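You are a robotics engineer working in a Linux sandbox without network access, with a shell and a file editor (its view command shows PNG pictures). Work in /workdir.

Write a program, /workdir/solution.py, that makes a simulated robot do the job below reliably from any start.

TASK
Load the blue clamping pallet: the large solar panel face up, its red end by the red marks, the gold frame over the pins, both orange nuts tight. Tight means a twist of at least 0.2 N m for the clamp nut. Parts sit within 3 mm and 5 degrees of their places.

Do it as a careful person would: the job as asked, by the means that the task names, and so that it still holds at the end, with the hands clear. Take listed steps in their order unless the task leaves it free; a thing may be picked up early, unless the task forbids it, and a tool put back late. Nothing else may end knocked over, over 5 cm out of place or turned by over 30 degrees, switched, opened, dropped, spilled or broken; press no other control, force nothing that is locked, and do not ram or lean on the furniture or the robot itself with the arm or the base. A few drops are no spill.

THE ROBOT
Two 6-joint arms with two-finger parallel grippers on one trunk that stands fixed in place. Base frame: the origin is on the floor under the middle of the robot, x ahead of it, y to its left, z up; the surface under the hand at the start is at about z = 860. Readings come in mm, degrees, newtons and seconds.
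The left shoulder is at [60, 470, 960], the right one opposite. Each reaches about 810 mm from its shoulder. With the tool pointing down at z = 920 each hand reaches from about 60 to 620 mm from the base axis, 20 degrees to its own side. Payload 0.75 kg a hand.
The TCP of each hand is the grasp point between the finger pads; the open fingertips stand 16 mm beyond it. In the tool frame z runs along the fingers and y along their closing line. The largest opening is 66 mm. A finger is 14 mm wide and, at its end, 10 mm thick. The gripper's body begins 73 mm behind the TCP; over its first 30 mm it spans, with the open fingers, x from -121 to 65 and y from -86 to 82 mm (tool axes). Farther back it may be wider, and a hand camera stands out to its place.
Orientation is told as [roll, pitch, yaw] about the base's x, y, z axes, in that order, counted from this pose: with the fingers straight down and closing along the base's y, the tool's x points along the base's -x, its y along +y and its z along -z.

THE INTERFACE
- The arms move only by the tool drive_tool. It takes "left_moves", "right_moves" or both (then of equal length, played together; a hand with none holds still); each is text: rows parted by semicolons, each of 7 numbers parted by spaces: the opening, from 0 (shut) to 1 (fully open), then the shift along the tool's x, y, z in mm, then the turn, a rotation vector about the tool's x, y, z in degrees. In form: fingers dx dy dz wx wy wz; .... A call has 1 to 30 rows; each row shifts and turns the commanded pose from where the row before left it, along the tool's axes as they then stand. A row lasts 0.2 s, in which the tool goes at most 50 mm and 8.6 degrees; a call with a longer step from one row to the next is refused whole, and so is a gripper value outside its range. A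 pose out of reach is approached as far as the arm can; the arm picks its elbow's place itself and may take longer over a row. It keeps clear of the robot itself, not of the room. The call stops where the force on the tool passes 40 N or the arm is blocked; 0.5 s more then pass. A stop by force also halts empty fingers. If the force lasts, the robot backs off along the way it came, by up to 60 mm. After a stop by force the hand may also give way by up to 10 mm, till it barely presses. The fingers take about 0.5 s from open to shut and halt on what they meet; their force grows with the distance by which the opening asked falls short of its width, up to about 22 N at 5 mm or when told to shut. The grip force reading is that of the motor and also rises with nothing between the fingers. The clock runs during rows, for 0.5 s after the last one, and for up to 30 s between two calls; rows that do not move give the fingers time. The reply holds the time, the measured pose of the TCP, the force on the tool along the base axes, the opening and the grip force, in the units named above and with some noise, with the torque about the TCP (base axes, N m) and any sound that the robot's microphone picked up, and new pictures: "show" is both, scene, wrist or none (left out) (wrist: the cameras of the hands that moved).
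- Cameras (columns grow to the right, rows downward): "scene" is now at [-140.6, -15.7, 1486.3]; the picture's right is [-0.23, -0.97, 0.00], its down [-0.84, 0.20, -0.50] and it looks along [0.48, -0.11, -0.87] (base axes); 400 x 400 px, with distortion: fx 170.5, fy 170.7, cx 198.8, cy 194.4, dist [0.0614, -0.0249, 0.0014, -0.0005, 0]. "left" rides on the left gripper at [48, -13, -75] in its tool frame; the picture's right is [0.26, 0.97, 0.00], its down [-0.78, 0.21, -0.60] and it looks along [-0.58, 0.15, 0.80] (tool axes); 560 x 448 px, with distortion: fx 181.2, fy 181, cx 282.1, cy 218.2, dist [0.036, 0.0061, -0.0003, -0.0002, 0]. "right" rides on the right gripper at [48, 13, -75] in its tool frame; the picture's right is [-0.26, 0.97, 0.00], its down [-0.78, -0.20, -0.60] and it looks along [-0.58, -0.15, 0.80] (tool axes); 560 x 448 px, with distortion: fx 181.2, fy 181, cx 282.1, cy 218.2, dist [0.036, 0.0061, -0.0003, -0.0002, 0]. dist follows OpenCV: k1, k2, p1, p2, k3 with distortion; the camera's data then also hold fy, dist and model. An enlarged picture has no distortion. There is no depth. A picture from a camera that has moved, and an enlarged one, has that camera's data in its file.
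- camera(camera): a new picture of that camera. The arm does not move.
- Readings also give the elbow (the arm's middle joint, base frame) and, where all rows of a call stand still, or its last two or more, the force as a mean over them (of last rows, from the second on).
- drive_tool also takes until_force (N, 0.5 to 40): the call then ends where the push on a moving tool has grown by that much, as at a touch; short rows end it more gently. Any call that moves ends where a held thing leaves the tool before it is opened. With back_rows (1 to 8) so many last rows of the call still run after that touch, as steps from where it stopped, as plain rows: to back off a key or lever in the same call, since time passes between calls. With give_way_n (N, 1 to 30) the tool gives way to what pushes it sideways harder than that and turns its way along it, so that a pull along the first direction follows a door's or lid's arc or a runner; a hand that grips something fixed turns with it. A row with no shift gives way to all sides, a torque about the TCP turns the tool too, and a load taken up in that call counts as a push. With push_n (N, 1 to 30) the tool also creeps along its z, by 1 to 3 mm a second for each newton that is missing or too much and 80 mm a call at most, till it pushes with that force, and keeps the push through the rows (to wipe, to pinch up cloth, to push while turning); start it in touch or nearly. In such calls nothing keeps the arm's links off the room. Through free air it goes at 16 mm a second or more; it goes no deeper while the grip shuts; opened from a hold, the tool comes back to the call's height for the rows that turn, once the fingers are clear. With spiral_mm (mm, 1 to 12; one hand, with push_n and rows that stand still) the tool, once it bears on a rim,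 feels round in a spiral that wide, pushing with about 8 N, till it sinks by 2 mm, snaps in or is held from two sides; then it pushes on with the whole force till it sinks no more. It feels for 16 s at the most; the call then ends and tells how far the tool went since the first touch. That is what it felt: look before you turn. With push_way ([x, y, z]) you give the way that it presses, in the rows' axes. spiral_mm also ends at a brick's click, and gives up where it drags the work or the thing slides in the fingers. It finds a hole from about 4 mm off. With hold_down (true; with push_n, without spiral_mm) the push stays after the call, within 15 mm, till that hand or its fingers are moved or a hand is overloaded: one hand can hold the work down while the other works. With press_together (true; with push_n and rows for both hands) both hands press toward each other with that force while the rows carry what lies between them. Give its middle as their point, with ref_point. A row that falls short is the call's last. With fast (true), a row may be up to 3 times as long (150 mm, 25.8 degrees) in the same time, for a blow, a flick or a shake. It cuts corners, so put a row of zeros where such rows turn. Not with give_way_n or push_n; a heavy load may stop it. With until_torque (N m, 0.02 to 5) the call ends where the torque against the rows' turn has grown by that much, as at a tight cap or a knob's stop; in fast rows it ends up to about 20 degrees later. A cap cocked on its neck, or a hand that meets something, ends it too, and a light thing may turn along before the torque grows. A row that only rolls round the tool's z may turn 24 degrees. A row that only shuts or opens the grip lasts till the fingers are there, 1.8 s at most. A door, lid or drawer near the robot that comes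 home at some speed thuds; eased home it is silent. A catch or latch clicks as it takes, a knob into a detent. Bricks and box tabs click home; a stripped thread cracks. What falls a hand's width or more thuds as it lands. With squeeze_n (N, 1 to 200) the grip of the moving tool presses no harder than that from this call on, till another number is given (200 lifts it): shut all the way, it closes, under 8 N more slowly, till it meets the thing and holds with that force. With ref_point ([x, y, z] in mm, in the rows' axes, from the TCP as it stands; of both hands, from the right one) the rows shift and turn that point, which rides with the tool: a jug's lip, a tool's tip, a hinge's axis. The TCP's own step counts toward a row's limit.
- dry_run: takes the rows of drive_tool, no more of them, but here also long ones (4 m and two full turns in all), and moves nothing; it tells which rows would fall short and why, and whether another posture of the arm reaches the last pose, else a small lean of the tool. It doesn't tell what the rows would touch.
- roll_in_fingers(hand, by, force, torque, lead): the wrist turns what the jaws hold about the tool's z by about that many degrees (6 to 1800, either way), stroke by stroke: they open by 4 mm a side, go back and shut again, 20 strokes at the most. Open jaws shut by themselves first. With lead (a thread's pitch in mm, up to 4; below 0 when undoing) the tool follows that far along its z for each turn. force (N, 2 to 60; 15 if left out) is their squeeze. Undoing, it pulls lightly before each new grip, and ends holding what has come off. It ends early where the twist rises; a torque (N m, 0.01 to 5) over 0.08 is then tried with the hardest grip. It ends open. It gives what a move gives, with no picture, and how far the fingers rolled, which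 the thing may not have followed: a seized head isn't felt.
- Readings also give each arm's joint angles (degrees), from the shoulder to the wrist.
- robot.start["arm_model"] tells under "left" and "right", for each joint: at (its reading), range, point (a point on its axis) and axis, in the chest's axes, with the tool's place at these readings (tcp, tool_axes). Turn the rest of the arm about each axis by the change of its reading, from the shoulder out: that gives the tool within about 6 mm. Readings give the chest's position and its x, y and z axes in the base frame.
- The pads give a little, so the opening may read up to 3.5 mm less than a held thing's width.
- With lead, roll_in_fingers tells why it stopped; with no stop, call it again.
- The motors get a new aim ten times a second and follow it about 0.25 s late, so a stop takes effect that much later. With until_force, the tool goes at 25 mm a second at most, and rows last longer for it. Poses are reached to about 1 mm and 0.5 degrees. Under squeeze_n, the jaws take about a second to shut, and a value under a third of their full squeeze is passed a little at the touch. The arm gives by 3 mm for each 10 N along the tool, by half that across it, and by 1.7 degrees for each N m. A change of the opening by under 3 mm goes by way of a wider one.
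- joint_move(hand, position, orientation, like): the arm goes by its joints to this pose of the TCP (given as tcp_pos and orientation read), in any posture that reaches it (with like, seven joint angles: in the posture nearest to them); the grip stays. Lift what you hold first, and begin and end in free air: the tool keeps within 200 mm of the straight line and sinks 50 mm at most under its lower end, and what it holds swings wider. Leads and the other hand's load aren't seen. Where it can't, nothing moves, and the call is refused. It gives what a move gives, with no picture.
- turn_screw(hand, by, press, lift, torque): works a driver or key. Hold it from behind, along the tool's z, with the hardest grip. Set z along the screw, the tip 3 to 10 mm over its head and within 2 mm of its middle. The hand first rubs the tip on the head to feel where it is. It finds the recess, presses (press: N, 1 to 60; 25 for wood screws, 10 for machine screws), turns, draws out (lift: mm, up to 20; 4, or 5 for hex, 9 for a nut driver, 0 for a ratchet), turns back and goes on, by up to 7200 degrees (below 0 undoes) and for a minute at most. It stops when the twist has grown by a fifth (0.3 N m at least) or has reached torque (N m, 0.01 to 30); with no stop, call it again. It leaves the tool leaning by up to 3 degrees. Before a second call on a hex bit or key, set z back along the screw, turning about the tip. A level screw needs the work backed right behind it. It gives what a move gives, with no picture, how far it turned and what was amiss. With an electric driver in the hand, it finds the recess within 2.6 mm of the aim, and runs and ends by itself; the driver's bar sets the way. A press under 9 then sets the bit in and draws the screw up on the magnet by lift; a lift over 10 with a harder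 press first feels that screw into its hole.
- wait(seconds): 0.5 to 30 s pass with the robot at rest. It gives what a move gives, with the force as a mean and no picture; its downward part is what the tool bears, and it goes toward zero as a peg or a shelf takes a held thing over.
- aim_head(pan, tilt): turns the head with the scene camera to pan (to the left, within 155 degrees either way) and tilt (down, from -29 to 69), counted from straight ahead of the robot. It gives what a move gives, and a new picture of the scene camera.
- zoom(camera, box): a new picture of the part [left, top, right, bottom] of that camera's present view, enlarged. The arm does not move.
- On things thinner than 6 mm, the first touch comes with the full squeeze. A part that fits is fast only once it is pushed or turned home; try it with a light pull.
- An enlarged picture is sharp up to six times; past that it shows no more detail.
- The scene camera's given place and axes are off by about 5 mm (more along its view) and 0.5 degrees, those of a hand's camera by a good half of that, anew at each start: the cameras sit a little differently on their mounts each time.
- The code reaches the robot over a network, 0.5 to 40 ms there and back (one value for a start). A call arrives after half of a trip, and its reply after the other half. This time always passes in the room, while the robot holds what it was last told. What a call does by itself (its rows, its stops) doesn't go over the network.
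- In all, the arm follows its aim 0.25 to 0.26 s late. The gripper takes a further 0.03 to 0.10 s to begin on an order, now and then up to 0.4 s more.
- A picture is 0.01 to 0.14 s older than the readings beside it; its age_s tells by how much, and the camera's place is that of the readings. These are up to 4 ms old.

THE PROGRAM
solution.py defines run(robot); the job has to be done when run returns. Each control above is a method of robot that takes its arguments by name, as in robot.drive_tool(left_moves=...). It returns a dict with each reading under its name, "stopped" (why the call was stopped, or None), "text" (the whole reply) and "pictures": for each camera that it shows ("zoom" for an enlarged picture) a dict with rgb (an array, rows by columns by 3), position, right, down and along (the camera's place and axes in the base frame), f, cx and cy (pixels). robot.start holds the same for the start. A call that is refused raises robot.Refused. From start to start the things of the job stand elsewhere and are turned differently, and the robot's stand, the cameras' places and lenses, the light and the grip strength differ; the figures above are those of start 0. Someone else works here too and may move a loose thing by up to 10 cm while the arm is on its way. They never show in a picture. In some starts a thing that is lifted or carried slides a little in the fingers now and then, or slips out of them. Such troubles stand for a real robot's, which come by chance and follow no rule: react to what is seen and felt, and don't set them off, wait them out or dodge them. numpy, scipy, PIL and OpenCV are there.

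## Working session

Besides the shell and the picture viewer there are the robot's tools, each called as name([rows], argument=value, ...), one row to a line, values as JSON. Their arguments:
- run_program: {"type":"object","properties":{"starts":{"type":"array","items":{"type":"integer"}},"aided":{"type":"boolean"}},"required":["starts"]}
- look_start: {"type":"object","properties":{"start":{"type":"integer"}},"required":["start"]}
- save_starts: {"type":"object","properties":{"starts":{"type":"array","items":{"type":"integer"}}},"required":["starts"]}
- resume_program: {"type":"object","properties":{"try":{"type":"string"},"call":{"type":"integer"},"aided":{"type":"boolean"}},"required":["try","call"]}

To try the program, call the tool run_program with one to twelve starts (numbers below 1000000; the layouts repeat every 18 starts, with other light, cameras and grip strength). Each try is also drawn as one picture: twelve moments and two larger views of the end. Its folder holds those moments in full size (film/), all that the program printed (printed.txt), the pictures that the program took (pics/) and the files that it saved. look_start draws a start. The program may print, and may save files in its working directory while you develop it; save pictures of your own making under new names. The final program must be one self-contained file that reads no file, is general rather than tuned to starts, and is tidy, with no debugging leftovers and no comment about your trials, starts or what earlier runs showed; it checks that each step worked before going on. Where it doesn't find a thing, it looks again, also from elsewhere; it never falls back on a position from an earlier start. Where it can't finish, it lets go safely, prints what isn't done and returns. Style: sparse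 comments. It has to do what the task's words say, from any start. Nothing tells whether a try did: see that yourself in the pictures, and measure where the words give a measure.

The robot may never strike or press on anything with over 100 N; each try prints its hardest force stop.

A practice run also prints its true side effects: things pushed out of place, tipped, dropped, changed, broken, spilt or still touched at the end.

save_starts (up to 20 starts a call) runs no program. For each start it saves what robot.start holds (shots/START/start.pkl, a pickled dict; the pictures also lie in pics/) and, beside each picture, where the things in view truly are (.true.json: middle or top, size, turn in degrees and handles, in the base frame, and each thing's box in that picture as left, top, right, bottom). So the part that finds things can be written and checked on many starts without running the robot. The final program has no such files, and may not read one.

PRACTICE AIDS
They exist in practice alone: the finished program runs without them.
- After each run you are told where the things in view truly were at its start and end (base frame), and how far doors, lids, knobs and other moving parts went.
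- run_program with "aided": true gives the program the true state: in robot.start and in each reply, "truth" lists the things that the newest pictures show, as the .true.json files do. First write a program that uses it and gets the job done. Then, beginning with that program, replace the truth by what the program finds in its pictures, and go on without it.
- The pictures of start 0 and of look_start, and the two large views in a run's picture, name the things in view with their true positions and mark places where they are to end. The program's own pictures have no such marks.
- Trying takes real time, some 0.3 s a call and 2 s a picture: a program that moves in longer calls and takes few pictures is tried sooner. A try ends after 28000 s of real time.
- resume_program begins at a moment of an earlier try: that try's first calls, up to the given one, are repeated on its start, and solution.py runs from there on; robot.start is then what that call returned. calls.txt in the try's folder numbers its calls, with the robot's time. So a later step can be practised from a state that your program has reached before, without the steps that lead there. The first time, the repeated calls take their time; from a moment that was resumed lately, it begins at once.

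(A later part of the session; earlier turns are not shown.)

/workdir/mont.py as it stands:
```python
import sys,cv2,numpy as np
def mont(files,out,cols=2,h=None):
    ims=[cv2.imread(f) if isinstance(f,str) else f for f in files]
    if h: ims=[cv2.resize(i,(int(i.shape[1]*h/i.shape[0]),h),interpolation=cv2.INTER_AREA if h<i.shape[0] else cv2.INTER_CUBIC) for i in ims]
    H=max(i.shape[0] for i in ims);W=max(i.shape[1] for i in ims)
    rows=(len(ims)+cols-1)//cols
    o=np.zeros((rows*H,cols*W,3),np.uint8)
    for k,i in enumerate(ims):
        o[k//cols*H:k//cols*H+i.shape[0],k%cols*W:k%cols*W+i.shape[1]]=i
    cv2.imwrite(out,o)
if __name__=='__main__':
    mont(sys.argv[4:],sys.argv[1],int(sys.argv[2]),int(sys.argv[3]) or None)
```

```bash
cd /workdir && ls && wc -l src/*.py && cat src/a_geom.py src/b_vision.py
```

```text
ba.py
ba2.py
ba3.py
dv.py
kin.py
lag.py
lay.py
mont.py
pics
refine.py
runs
s2.py
s3.py
shots
solution.py
src
start0
sysid.py
t1.py
t2.py
tab.py
tmp
   79 src/a_geom.py
  288 src/b_vision.py
  163 src/c_arm.py
   56 src/dev_base.py
    6 src/dev_note.py
   44 src/exp.py
   16 src/z_log.py
  652 total
"""Load the clamping pallet: solar panel, clamp frame, two nuts."""
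import itertools

import cv2
import numpy as np
from scipy.spatial.transform import Rotation

TABLE = 860.0
TIP = 16.0
OPENING = 66.0
SIDE = {"left": 1, "right": -1}
DOWN = np.diag([-1.0, 1.0, -1.0])


class Trouble(Exception):
    pass


# ---------------------------------------------------------------- geometry

def turn(vec):
    return Rotation.from_rotvec(vec, degrees=True).as_matrix()


def rotvec(R):
    return Rotation.from_matrix(R[:3, :3]).as_rotvec(degrees=True)


def pose(p=(0, 0, 0), R=None):
    T = np.eye(4)
    T[:3, 3] = p
    if R is not None:
        T[:3, :3] = R
    return T


def flat(x, y, z, yaw=0.0):
    return pose((x, y, z), turn((0, 0, yaw)))


def twist(v):
    return pose(v[:3], turn(v[3:]))


def untwist(T):
    return np.r_[T[:3, 3], rotvec(T)]


def inv(T):
    return pose(-T[:3, :3].T @ T[:3, 3], T[:3, :3].T)


def carry(T, points):
    return np.asarray(points, float) @ T[:3, :3].T + T[:3, 3]


def shifted(T, by):
    return pose(T[:3, 3] + by, T[:3, :3])


def yaw_of(T):
    return np.degrees(np.arctan2(T[1, 0], T[0, 0]))


def tilt_of(T):
    return np.degrees(np.arccos(np.clip(T[2, 2], -1, 1)))


def wrap(angle):
    return (angle + 180) % 360 - 180


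def unit(v):
    return v / np.maximum(np.linalg.norm(v, axis=-1, keepdims=True), 1e-9)


def corners(box):
    return np.array(list(itertools.product(box[0:2], box[2:4], box[4:6])), float)


# ---------------------------------------------------------------- shapes of the parts

BLUE, RED, GOLD, ORANGE, COPPER, DARK, GREY, OTHER, UNSURE = range(9)
# For each colour, a mix of red, green and blue that rises where that colour begins.
TONES = np.array([(-1, 0, 1), (1, -1, 0), (0.5, 0.5, -1), (1, -1, 0), (0, 1, -1), (-0.3, -0.4, -0.3), (-0.3, -0.4, -0.3)])


class Shape:
    """Coloured boxes (x0, x1, y0, y1, z0, z1, colour), with z = 0 at the part's underside."""

    def __init__(self, boxes, colours, level):
        self.boxes = np.array(boxes, float)
        self.colours = colours
        self.level = level
        self.corners = np.vstack([corners(b) for b in self.boxes])
        points, ways = [], []
        for box in self.boxes[self.boxes[:, 6] != UNSURE]:
            c = corners(box)
            for a, b in itertools.combinations(c, 2):
                length = np.linalg.norm(b - a)
                if np.count_nonzero(b - a) == 1 and length > 4:
                    steps = np.linspace(1.2, length - 1.2, int(length / 1.5))
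                    points += [a + (b - a) * s / length for s in steps]
                    ways += [(b - a) / length] * len(steps)
        self.points, self.ways = np.array(points), np.array(ways)

    def face_along(self, eye, rays):
        """The colour that each ray meets first; plus a half on a side wall."""
        rays = np.where(np.abs(rays) < 1e-9, 1e-9, rays)[:, None]
        eye = np.atleast_2d(eye)[:, None]
        a, b = (self.boxes[:, 0:6:2] - eye) / rays, (self.boxes[:, 1:6:2] - eye) / rays
        slabs = np.minimum(a, b)
        enter = np.where(slabs.max(2) > np.maximum(a, b).min(2), np.inf, slabs.max(2))
        first = enter.argmin(1)
        wall = slabs[np.arange(len(first)), first].argmax(1) < 2
        return np.where(np.isfinite(enter.min(1)), self.boxes[first, 6] + 0.5 * wall, OTHER)

    def outline(self, eye):
        """Edge points of the top faces seen from the eye, each with its direction into a known colour, and that colour."""
        rays = self.points - eye
        across = unit(np.cross(unit(rays), self.ways))
        seen = [self.face_along(eye, rays + across * s) for s in (-1.0, -0.004, 0.004, 1.0)]
        keep = (seen[0] == seen[1]) & (seen[2] == seen[3]) & (seen[1] != seen[2])
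        keep &= (np.maximum(seen[1], seen[2]) < UNSURE) & np.isin(np.minimum(seen[1], seen[2]), self.colours)
        inward = np.where((seen[1] < seen[2])[:, None], -across, across)
        return self.points[keep], self.ways[keep], inward[keep], np.minimum(seen[1], seen[2])[keep].astype(int)

    def plan(self, points):
        eyes = np.c_[points, np.full(len(points), 100.0)]
        return self.face_along(eyes, np.tile([0, 0, -1.0], (len(points), 1))).astype(int)


class Disc:
    """An upright knurled cylinder with a bore."""

    colours = (ORANGE,)

    def __init__(self, radius, height):
        self.radius, self.level = radius, height
        self.boxes = np.array([(-radius, radius, -radius, radius, 0, height, ORANGE)])
        a = np.radians(np.arange(0, 360, 2.5))
        self.ring = np.c_[np.cos(a), np.sin(a), 0 * a]
        self.corners = np.vstack([self.ring[::9] * radius + (0, 0, z) for z in (0, height)])

    def outline(self, eye):
        near = self.ring @ eye > self.radius
        points = self.ring * self.radius + np.outer(~near, (0, 0, self.level))
        ways = np.cross((0, 0, 1), self.ring)
        across = unit(np.cross(points - eye, ways))
        inward = across * np.sign((across * ((0, 0, self.level / 2) - points)).sum(1))[:, None]
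        return points, ways, inward, np.full(len(points), ORANGE)

    def plan(self, points):
        return np.where(np.linalg.norm(points, axis=1) < self.radius + 1, ORANGE, OTHER)


def mirrored(box, x=True, y=True):
    return [(*sorted((box[0] * i, box[1] * i)), *sorted((box[2] * j, box[3] * j)), *box[4:])
            for i in ((1, -1) if x else (1,)) for j in ((1, -1) if y else (1,))]


STUD_X, STUD_TOP, PAD_TOP, COLLAR_TOP = 61.4, 36.0, 18.0, 20.0
KEY = (48.2, 18.0)
PALLET_BOXES = (
    [(-77.85, 77.85, -42.3, 42.3, 0, 10, BLUE), (-33.95, 33.95, -16.95, 16.95, 10, 18, OTHER), (44.5, 52, 14, 22, 10, 28, UNSURE)]
    + mirrored((-52.4, -29.9, 30.95, 40.8, 10, 10.1, RED), x=False)
    + mirrored((40.9, 44.1, -29, 29, 10, 19, OTHER), y=False) + mirrored((26.1, 44.1, 25.9, 29, 10, 19, OTHER))
    + mirrored((40.4, 44.6, -29.5, 29.5, 18, 21, UNSURE), y=False) + mirrored((25.6, 44.6, 25.4, 29.5, 18, 21, UNSURE))
    + mirrored((53, 70, -8.5, 8.5, 10, 21, UNSURE), y=False) + mirrored((57.5, 65.5, -4, 4, 20, 37, UNSURE), y=False))
PANEL_COVER = [(-43, 43, -28, 28, 17, 23, UNSURE)]
FRAME_COVER = [(-75.5, 75.5, -29.5, 29.5, 20, 30, UNSURE)]
NUT_COVER = mirrored((48, 75, -13.5, 13.5, 29, 48, UNSURE), y=False)
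PALLET = Shape(PALLET_BOXES, (BLUE, RED), 10)
PALLET_WITH_PANEL = Shape(PALLET_BOXES + PANEL_COVER, (BLUE, RED), 10)
PALLET_WITH_FRAME = Shape(PALLET_BOXES + FRAME_COVER + NUT_COVER, (BLUE, RED), 10)
FRAME_BOXES = mirrored((39.67, 73.85, -27.8, 27.8, 0, 8, GOLD), y=False) + mirrored((-39.67, 39.67, 20.17, 27.8, 0, 8, GOLD), x=False)
FRAME = Shape(FRAME_BOXES, (GOLD,), 8)
PANEL = Shape([(-39.9, 39.9, -24.9, 24.9, 0, 3, OTHER), (-31.2, 31.2, -22.15, 22.15, 3, 3.01, BLUE), (-39.9, -32.3, -24.9, 24.9, 3, 3.01, RED)]
              + mirrored((33.75, 38.65, -9.1, 9.1, 3, 3.02, COPPER), y=False), (BLUE, RED, COPPER), 3)
RIBS = mirrored((-70, 70, 22, 28, 4, 14, UNSURE), x=False)
BOARD = Shape([(-74.8, 74.8, -49.8, 49.8, 0, 4, GREY)], (GREY,), 4)
NUT = Disc(12.3, 14.0)

# One finger, from its tip: along the tool's x, outward from its inner face, along the tool's z.
FINGER_TIP = np.array([(8.3, 0, 0), (-1.9, 0, 0), (8.3, 1.4, 0), (-10.9, 2.5, -30), (14.4, 2.5, -30), (14.4, 14.5, -30)])
FINGER_HULLS = [np.vstack([FINGER_TIP, [(-17, 4, -47), (18, 4, -44), (18, 20, -44), (-17, 20, -47)]]),
                np.array([(x, y, z) for y in (3, 23) for x, z in ((18, -41), (25, -45), (29, -52), (26, -64), (-22, -64), (-17, -45))]),
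                corners((-22, 24, 3, 24, -80, -62))]


# ---------------------------------------------------------------- pictures

def camera_pose(pic):
    axes = np.c_[pic["right"], pic["down"], pic["along"]]
    return pose(pic["position"], Rotation.from_matrix(axes).as_matrix())


class View:
    """A picture with its colour masks; `at` is the camera's pose in the frame that things are sought in."""

    def __init__(self, pic, at):
        self.pic, self.at = pic, at
        self.rgb = pic["rgb"].astype(np.float32)
        few = self.rgb[::4, ::4].reshape(-1, 3)
        grey = few[(few.max(1) < 1.45 * few.min(1)) & (few.max(1) < 245) & (few.min(1) > 50)]
        if len(grey) > 200:
            self.rgb /= np.median(grey / grey.mean(1, keepdims=True), 0)
        r, g, b = np.log(cv2.GaussianBlur(self.rgb, (0, 0), 0.7) + 12).transpose(2, 0, 1)
        u, v = r - g, g - b
        light = self.rgb.max(2) / np.percentile(few.max(1), 90)
        self.masks = {BLUE: (u + v < -0.42) & (v < -0.1), RED: (u > 0.55) & (v < 0.3), GOLD: (u < 0.36) & (v > 0.5),
                      ORANGE: (u > 0.3) & (v > 0.28), COPPER: (u < 0.45) & (u + v > 0.35) & (v > 0.2),
                      DARK: light < 0.4,
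                      GREY: (light > 0.22) & (light < 0.6) & (np.abs(u) < 0.15) & (np.abs(v) < 0.15)}
        self.hidden = np.zeros(light.shape, np.uint8)

    def project(self, points):
        return project(self.pic, carry(inv(self.at), points))

    def hide(self, points, margin=3):
        uv = np.clip(self.project(points), -5000, 5000)
        hull = cv2.convexHull(np.round(uv).astype(np.int32))
        cv2.fillConvexPoly(self.hidden, hull, 1)
        cv2.polylines(self.hidden, [hull], True, 1, 2 * int(margin))

    def sample(self, image, uv, outside=0.0):
        uv = uv.astype(np.float32)
        return cv2.remap(np.asarray(image, np.float32), uv[..., 0], uv[..., 1], cv2.INTER_LINEAR,
                         borderMode=cv2.BORDER_CONSTANT, borderValue=outside)

    def colour_at(self, points):
        uv = self.project(points)[None]
        seen = self.sample(self.hidden, uv, 1.0)[0] == 0
        return self.sample(self.rgb, uv)[0][seen]

    def edges(self, uv, inward, colours, reach):
        """How far along `inward` the colour begins, to a fraction of a pixel; nan where no edge shows."""
        steps = np.arange(-reach - 3, reach + 3.1, 0.5)
        line = uv[:, None] + inward[:, None] * steps[:, None]
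        tone = np.einsum("nkc,nc->nk", self.sample(self.rgb, line), TONES[colours])
        tone[self.sample(self.hidden, line, 1.0) > 0] = np.nan
        rise = np.nan_to_num(tone[:, 9:-3] - tone[:, 3:-9] + 0 * (tone[:, 12:] + tone[:, :-12]))
        least = np.zeros(len(uv))
        for colour in set(colours):
            own = colours == colour
            rise[own] *= self.sample(self.masks[colour], line[own, 10:-2]) > 0.5
            least[own] = max(15.0, 0.4 * np.percentile(rise[own].max(1), 70))
        peak = (rise * (1 - 0.4 * np.abs(steps[6:-6]) / reach)).argmax(1)
        rows = np.arange(len(uv))[:, None]
        near = peak[:, None] + np.arange(1, 11)
        slope = np.nan_to_num(tone[rows, near + 1] - tone[rows, near])
        slope = np.maximum(slope - 0.25 * slope.max(1, keepdims=True), 0)
        offset = (slope * (steps[near] + 0.25)).sum(1) / (slope.sum(1) + 1e-9)
        return np.where(rise[rows[:, 0], peak] > least, offset, np.nan)


def project(pic, points):
    xy = points[..., :2] / np.maximum(points[..., 2:], 1.0)
    if pic.get("dist") is not None:
        r2 = np.minimum((xy ** 2).sum(-1, keepdims=True), 4.0)
        xy = xy * (1 + pic["dist"][0] * r2 + pic["dist"][1] * r2 ** 2)
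    return xy * (pic["f"], pic.get("fy", pic["f"])) + (pic["cx"], pic["cy"])


def match_edges(view, shape, T, reach):
    points, ways, inward, colours = shape.outline(carry(inv(T), view.at[:3, 3]))
    uv = view.project(carry(T, points))
    normal = unit(view.project(carry(T, points + 0.2 * ways)) - uv)[:, ::-1] * (1, -1)
    normal *= np.sign(((view.project(carry(T, points + 0.2 * inward)) - uv) * normal).sum(1))[:, None]
    seen = view.sample(view.hidden, uv[:, None] + normal[:, None] * [[-3], [3]], 1.0).max(1) == 0
    if not seen.any():
        return points[seen], uv[seen], normal[seen], np.zeros(0)
    points, uv, normal = points[seen], uv[seen], normal[seen]
    offset = view.edges(uv, normal, colours[seen], reach)
    return points, uv + normal * offset[:, None], normal, offset


class Fit:
    """The pose of a shape whose outline lies best on the pictures' edges."""

    def __init__(self, views, shape, guess, doubt=(15, 15, 15, 6, 6, 8), reaches=(20, 12, 6, 3, 3)):
        T, stiffness = guess, np.diag(1 / np.square(doubt, dtype=float))
        self.T, self.count, self.share, self.spread = guess, 0, 0.0, np.array(doubt, float)
        for reach in reaches:
            matches = [(view, *match_edges(view, shape, T, reach)[:3]) for view in views]

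            def misses(at):
                return np.concatenate([((v.project(carry(at, p)) - uv) * n).sum(1) for v, p, uv, n in matches])

            if np.isfinite(misses(T)).sum() < 12:
                return
            for width in (1.0, 0.6, 0.35, 0.25):
                miss = misses(T)
                found = np.isfinite(miss)
                slope = np.stack([(misses(T @ twist(0.01 * e)) - miss)[found] / 0.01 for e in np.eye(6)], 1)
                weight = 1 / (1 + (miss[found] / max(0.6, reach * width * 0.6)) ** 2) ** 2 / max(2.0, reach ** 2 / 4)
                normal = slope.T @ (slope * weight[:, None]) + stiffness
                pull = slope.T @ (weight * miss[found]) + stiffness @ untwist(inv(guess) @ T)
                T = T @ twist(-np.linalg.solve(normal, pull))
        good = np.abs(np.nan_to_num(misses(T), nan=99.0)) < max(1.2, views[0].pic["f"] / 250)
        self.T, self.count, self.share = T, int(good.sum()), float(good.mean())
        self.spread = np.sqrt(np.diag(np.linalg.inv(normal)))


def search(views, shape, area, level, yaws=range(0, 360, 5), count=1, cell=2.0):
    """Best places (score, pose) of a shape lying at `level` within area (x0, x1, y0, y1), by its colours."""
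    half = int((np.linalg.norm(shape.corners[:, :2], axis=1).max() + 10) / cell)
    xs, ys = (np.arange(area[k] - half * cell, area[k + 1] + half * cell + 1, cell) for k in (0, 2))
    ground = np.stack(np.meshgrid(xs, ys, [level + shape.level], indexing="ij"), -1)[:, :, 0]
    seen, maps = 0, dict.fromkeys(shape.colours, 0)
    for view in views:
        uv = view.project(ground)
        clear = 1 - view.sample(view.hidden, uv, 1.0)
        seen = seen + clear
        for colour in maps:
            maps[colour] = maps[colour] + clear * view.sample(view.masks[colour], uv)
    grid = np.stack(np.meshgrid(*[np.arange(-half, half + 1) * cell] * 2, indexing="ij"), -1)
    plan = shape.plan(grid.reshape(-1, 2)).reshape(grid.shape[:2])
    best = np.full((len(xs) - 2 * half, len(ys) - 2 * half), -9.0)
    best_yaw = np.zeros_like(best)
    layers = []
    for colour, weight in zip(shape.colours, np.array([1.0, 0.4, 0.15]) / sum([1.0, 0.4, 0.15][:len(maps)])):
        body = (plan == colour).astype(np.float32)
        rim = cv2.dilate(body, np.ones((9, 9))) * (1 - cv2.dilate(body, np.ones((3, 3)))) * (plan != UNSURE)
        has = maps[colour] / np.maximum(seen, 1)
        layers += [(has, (1.3 * body - rim) * weight / body.sum()), (np.minimum(seen, 1), -0.3 * body * weight / body.sum())]
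    for yaw in yaws:
        spin = cv2.getRotationMatrix2D((half, half), float(yaw), 1.0)
        score = sum(cv2.matchTemplate(np.float32(image), cv2.warpAffine(np.float32(kernel), spin, kernel.shape), cv2.TM_CCORR)
                    for image, kernel in layers)
        best_yaw[score > best] = yaw
        best = np.maximum(best, score)
    places = []
    for _ in range(count):
        i, j = np.unravel_index(best.argmax(), best.shape)
        places.append((best[i, j], flat(xs[i + half], ys[j + half], level, best_yaw[i, j])))
        gap = int(min(half, 20 / cell))
        best[max(0, i - gap):i + gap + 1, max(0, j - gap):j + gap + 1] = -9
    return places


def finger_points(points, side, width):
    return (points + (0, width / 2, TIP)) * (1, side, 1)


class FingerTips:
    """The outlines of both fingertips as the hand's own camera sees them, in the tool frame."""

    def __init__(self, width):
        rows = []
        for side in (1, -1):
            c = finger_points(FINGER_TIP, side, width)
            for a, b, first, last, n in ((0, 1, 0.15, 0.85, 24), (1, 3, 0.05, 0.8, 30), (2, 5, 0.05, 0.8, 30)):
                rows += [(c[a] + (c[b] - c[a]) * s, unit(c[b] - c[a]), c.mean(0)) for s in np.linspace(first, last, n)]
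        self.points, self.ways, self.middles = np.array(rows).transpose(1, 0, 2)

    def outline(self, eye):
        across = unit(np.cross(self.points - eye, self.ways))
        inward = across * np.sign((across * (self.middles - self.points)).sum(1))[:, None]
        return self.points, self.ways, inward, np.full(len(inward), DARK)


def nominal_mount(hand):
    along = unit(np.array([-0.5772, 0.1535 * SIDE[hand], 0.802]))
    right = unit(np.cross(along, (0, 0, 1)))
    return pose((48, -12.75 * SIDE[hand], -75), np.c_[right, np.cross(along, right), along])
```

```bash
cd /workdir && cat src/c_arm.py src/dev_note.py src/z_log.py dv.py
```

```text
# ---------------------------------------------------------------- the arms

UPPER_ARM, FOREARM, HAND = np.hypot(60, 300), 300.0, 200.0
FLANGE = np.array([[0, 0, 1.0], [0, 1, 0], [-1, 0, 0]])


def shoulder(hand):
    return np.array([60.0, 470 * SIDE[hand], 960])


def forward(hand, q):
    upper = turn((0, 0, q[0])) @ turn((0, q[1], 0))
    fore = upper @ turn((0, q[2], 0))
    last = fore @ Rotation.from_euler("XYX", q[3:], degrees=True).as_matrix()
    return pose(shoulder(hand) + upper @ (60, 0, 300) + fore @ (FOREARM, 0, 0) + last @ (HAND, 0, 0), last @ FLANGE)


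def joints_for(hand, T):
    x, y, z = T[:3, 3] - HAND * T[:3, 2] - shoulder(hand)
    d = min(np.linalg.norm((x, y, z)), UPPER_ARM + FOREARM - 3)
    rise = np.arctan2(z, np.hypot(x, y))
    upper = rise + np.arccos((UPPER_ARM ** 2 + d ** 2 - FOREARM ** 2) / (2 * UPPER_ARM * d))
    fore = rise - np.arccos((FOREARM ** 2 + d ** 2 - UPPER_ARM ** 2) / (2 * FOREARM * d))
    swing, lift, pitch = np.degrees([np.arctan2(y, x), np.arctan2(300, 60) - upper, -fore])
    wrist = (turn((0, 0, swing)) @ turn((0, pitch, 0))).T @ T[:3, :3] @ FLANGE.T
    return np.r_[swing, lift, pitch - lift, Rotation.from_matrix(wrist).as_euler("XYX", degrees=True)]


def stretch(hand, T):
    return np.linalg.norm(T[..., :3, 3] - HAND * T[..., :3, 2] - shoulder(hand), axis=-1)


def heading(hand, T):
    """The tool's yaw as (direction of the arm, twist of the wrist against it)."""
    reach = T[..., :3, 3] - HAND * T[..., :3, 2] - shoulder(hand)
    swing = np.degrees(np.arctan2(reach[..., 1], reach[..., 0]))
    yaw = np.degrees(np.arctan2(-T[..., 1, 0] - T[..., 0, 1], T[..., 1, 1] - T[..., 0, 0]))
    return swing, wrap(yaw - swing)


def upright(x, y, z, yaw):
    return pose((x, y, z), turn((0, 0, yaw)) @ DOWN)


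class Arm:
    """One arm. `at` is where the tool really is; `aim` is the commanded pose, in the motors' own reckoning."""

    def __init__(self, robot, hand):
        self.robot, self.hand = robot, hand
        self.offsets = np.zeros(6)
        self.doubt = np.diag(np.square([0.3, 1.0, 1.0, 2.0, 2.0, 0.3]))
        self.mount = nominal_mount(hand)
        self.opening = 1.0
        self.held = self.held_at = None
        self.parked = False
        self.read(robot.start)
        self.aim = forward(hand, self.joints)

    def read(self, reply):
        s = -SIDE[self.hand]
        self.joints = np.array(reply[self.hand + "_joint angles"])[[0, 1, 3, 4, 5, 6]] * (s, 1, 1, s, 1, s) - (0, 0, 90, 0, 0, 0)
        self.at = forward(self.hand, self.joints + self.offsets)
        self.width = reply[self.hand + "_width"]
        self.force = np.array(reply[self.hand + "_ft_force"])
        self.reply = reply
        return reply

    def learn(self, T, level):
        """Correct the joint readings by a thing seen at T that is known to lie flat at this level."""
        seen = inv(self.at) @ T

        def miss(offsets):
            M = forward(self.hand, self.joints + offsets) @ seen
            return np.array([M[2, 3] - level, np.degrees(M[0, 2]), np.degrees(M[1, 2])])

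        slope = np.stack([(miss(self.offsets + 0.01 * e) - miss(self.offsets)) / 0.01 for e in np.eye(6)], 1)
        self.doubt += np.eye(6) * 0.03 ** 2
        gain = self.doubt @ slope.T @ np.linalg.inv(slope @ self.doubt @ slope.T + np.diag(np.square([0.5, 0.3, 0.3])))
        self.offsets = self.offsets - gain @ miss(self.offsets)
        self.doubt = self.doubt - gain @ slope @ self.doubt
        self.read(self.reply)
        return self.at @ seen

    def as_read(self, T):
        return forward(self.hand, joints_for(self.hand, T) - self.offsets)

    def send(self, aims, **options):
        """Command these poses one after the other. Tells why the robot stopped, if it did."""
        self.parked = False
        for k in range(0, len(aims), 30):
            rows = []
            for aim in aims[k:k + 30]:
                rows.append(" ".join("%.3f" % v for v in (self.opening, *untwist(inv(self.aim) @ aim))))
                self.aim = aim
            stopped = self.read(self.robot.drive_tool(**{self.hand + "_moves": ";".join(rows)}, **options))["stopped"]
            if stopped:
                note("stopped", self.hand, stopped, self.at[:3, 3], self.force)  # dev
                self.aim = forward(self.hand, self.joints)
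                return stopped

    def way(self, start, end, step):
        spin = sum(heading(self.hand, end)) - sum(heading(self.hand, start))
        lean = rotvec((turn((0, 0, spin)) @ start[:3, :3]).T @ end[:3, :3])
        shift = end[:3, 3] - start[:3, 3]
        n = int(max(np.linalg.norm(shift) / step, (abs(spin) + np.linalg.norm(lean)) / 7.5)) + 1
        return [pose(start[:3, 3] + shift * t, turn((0, 0, spin * t)) @ start[:3, :3] @ turn(lean * t))
                for t in np.arange(1, n + 1) / n]

    def move(self, *stops, step=30):
        aims = [self.aim]
        for stop in stops:
            aims += self.way(aims[-1], self.as_read(stop), step)
        if self.send(aims[1:]):
            raise Trouble("the %s arm was stopped on its way" % self.hand)

    def nudge(self, target, gain=1.0, step=10, **options):
        """Shift the command by what the tool still lacks; friction keeps the two apart."""
        now, then = forward(self.hand, self.joints), self.as_read(target)
        spin = turn(gain * rotvec(then[:3, :3] @ now[:3, :3].T))
        aim = pose(self.aim[:3, 3] + gain * (then[:3, 3] - now[:3, 3]), spin @ self.aim[:3, :3])
        return self.send(self.way(self.aim, aim, step), **options)

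    def lack(self, target):
        return np.r_[target[:3, 3] - self.at[:3, 3], rotvec(target[:3, :3] @ self.at[:3, :3].T)]

    def fingers(self, width, **options):
        self.opening = float(np.clip(width / OPENING, 0, 1))
        return self.send([self.aim] * 3, **options)

    def view(self, points=None):
        """The hand camera's picture with the fingers masked; with points, enlarged round them."""
        if points is None:
            pic = self.robot.camera(camera=self.hand)["pictures"][self.hand]
        else:
            whole = self.robot.start["pictures"][self.hand]
            box = box_round(whole, project(whole, carry(inv(self.at @ self.mount), points)))
            pic = self.robot.zoom(camera=self.hand, box=box)["pictures"]["zoom"]
        view = View(pic, self.at @ self.mount)
        for side, hull in itertools.product((1, -1), FINGER_HULLS):
            view.hide(carry(self.at, finger_points(hull, side, self.width)), 2 + pic["f"] / 120)
        VIEWS.append(dict(pic=pic, at=view.at, tool=self.at, hidden=view.hidden, w=self.width, h=self.hand))  # dev
        return view

    def find_camera(self):
        """Where the camera sits on the hand, from its picture of the open fingertips."""
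        pic = self.robot.zoom(camera=self.hand, box=[170, 120, 390, 295])["pictures"]["zoom"]
        view, tips = View(pic, self.mount), FingerTips(self.width)
        fit = max((Fit([view], tips, pose((x, y, 0)), (4, 4, 4, 0.2, 0.2, 0.2), (25, 12, 6, 3, 3))
                   for x in (-8, -4, 0, 4, 8) for y in (-5, 0, 5)), key=lambda f: f.count)
        note("camera", self.hand, (inv(fit.T) @ self.mount)[:3, 3], fit.share)  # dev
        if fit.share > 0.6:
            self.mount = inv(fit.T) @ self.mount
        return fit.share > 0.6


def box_round(pic, uv):
    size = np.array(pic["rgb"].shape[1::-1])
    low, high = np.clip(uv.min(0), 0, size), np.clip(uv.max(0), 0, size)
    span = size * np.clip(((high - low + 12) / size).max(), 1 / 6, 1)
    corner = np.clip((low + high - span) / 2, 0, size - span)
    return [int(round(v)) for v in (*corner, *(corner + span))]
np.set_printoptions(precision=2, suppress=True, linewidth=200)
def note(*a):
    print(*[round(float(x), 2) if isinstance(x, (float, np.floating)) else x for x in a])
def truth(r, name): return [t for t in r.get('truth', []) if t['name'] == name]
def brief(T): return np.r_[T[:3, 3] - (0, 0, TABLE), yaw_of(T), np.degrees(T[:2, 2])]
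VIEWS = []

import pickle as _pk
class _Rec:
    def __init__(s,robot):
        s._r=robot;s.start=robot.start;s.Refused=robot.Refused;s.log=[('start',{},robot.start)]
    def __getattr__(s,n):
        f=getattr(s._r,n)
        def g(**k):
            r=f(**k);s.log.append((n,k,r));return r
        return g
_run=run
def run(robot):
    rec=_Rec(robot)
    try: _run(rec)
    finally:
        _pk.dump(rec.log,open('calls.pkl','wb'));_pk.dump(VIEWS,open('views.pkl','wb'))
import pickle,json,sys,time,glob
exec(open('/workdir/src/a_geom.py').read()+open('/workdir/src/b_vision.py').read())
from mont import mont
np.set_printoptions(precision=2,suppress=True,linewidth=200)
def draw(view,items,scale=1):
    im=np.clip(view.rgb[...,::-1],0,255).astype(np.uint8).copy()
    im[view.hidden>0]=(im[view.hidden>0]*.7+np.array([60,0,60])).astype(np.uint8)
    if scale!=1: im=cv2.resize(im,None,fx=scale,fy=scale,interpolation=cv2.INTER_CUBIC)
    for shape,T in items:
        p,uv,n,off=match_edges(view,shape,T,3)
        for q,o in zip(view.project(carry(T,p)),off):
            cv2.circle(im,tuple(int(round(v)) for v in (q+.5)*scale-.5),1,(0,255,0) if abs(o)<1.2 else (0,255,255) if np.isfinite(o) else (0,0,255),-1)
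    return im
def hide_fingers(v,tool,w):
    for s in(1,-1):
        for h in FINGER_HULLS: v.hide(carry(tool,finger_points(h,s,w)),2+v.pic['f']/120)
exec(open('/workdir/src/c_arm.py').read()+open('/workdir/src/dev_note.py').read())
def views(run):
    out=[]
    for d in pickle.load(open(f'/workdir/runs/{run}/views.pkl','rb')):
        v=View(d['pic'],d['at']);v.hidden=d['hidden'];v.d=d;out.append(v)
    return out
def calls(run): return pickle.load(open(f'/workdir/runs/{run}/calls.pkl','rb'))
def up(im): return im[::-1,::-1].copy()
```

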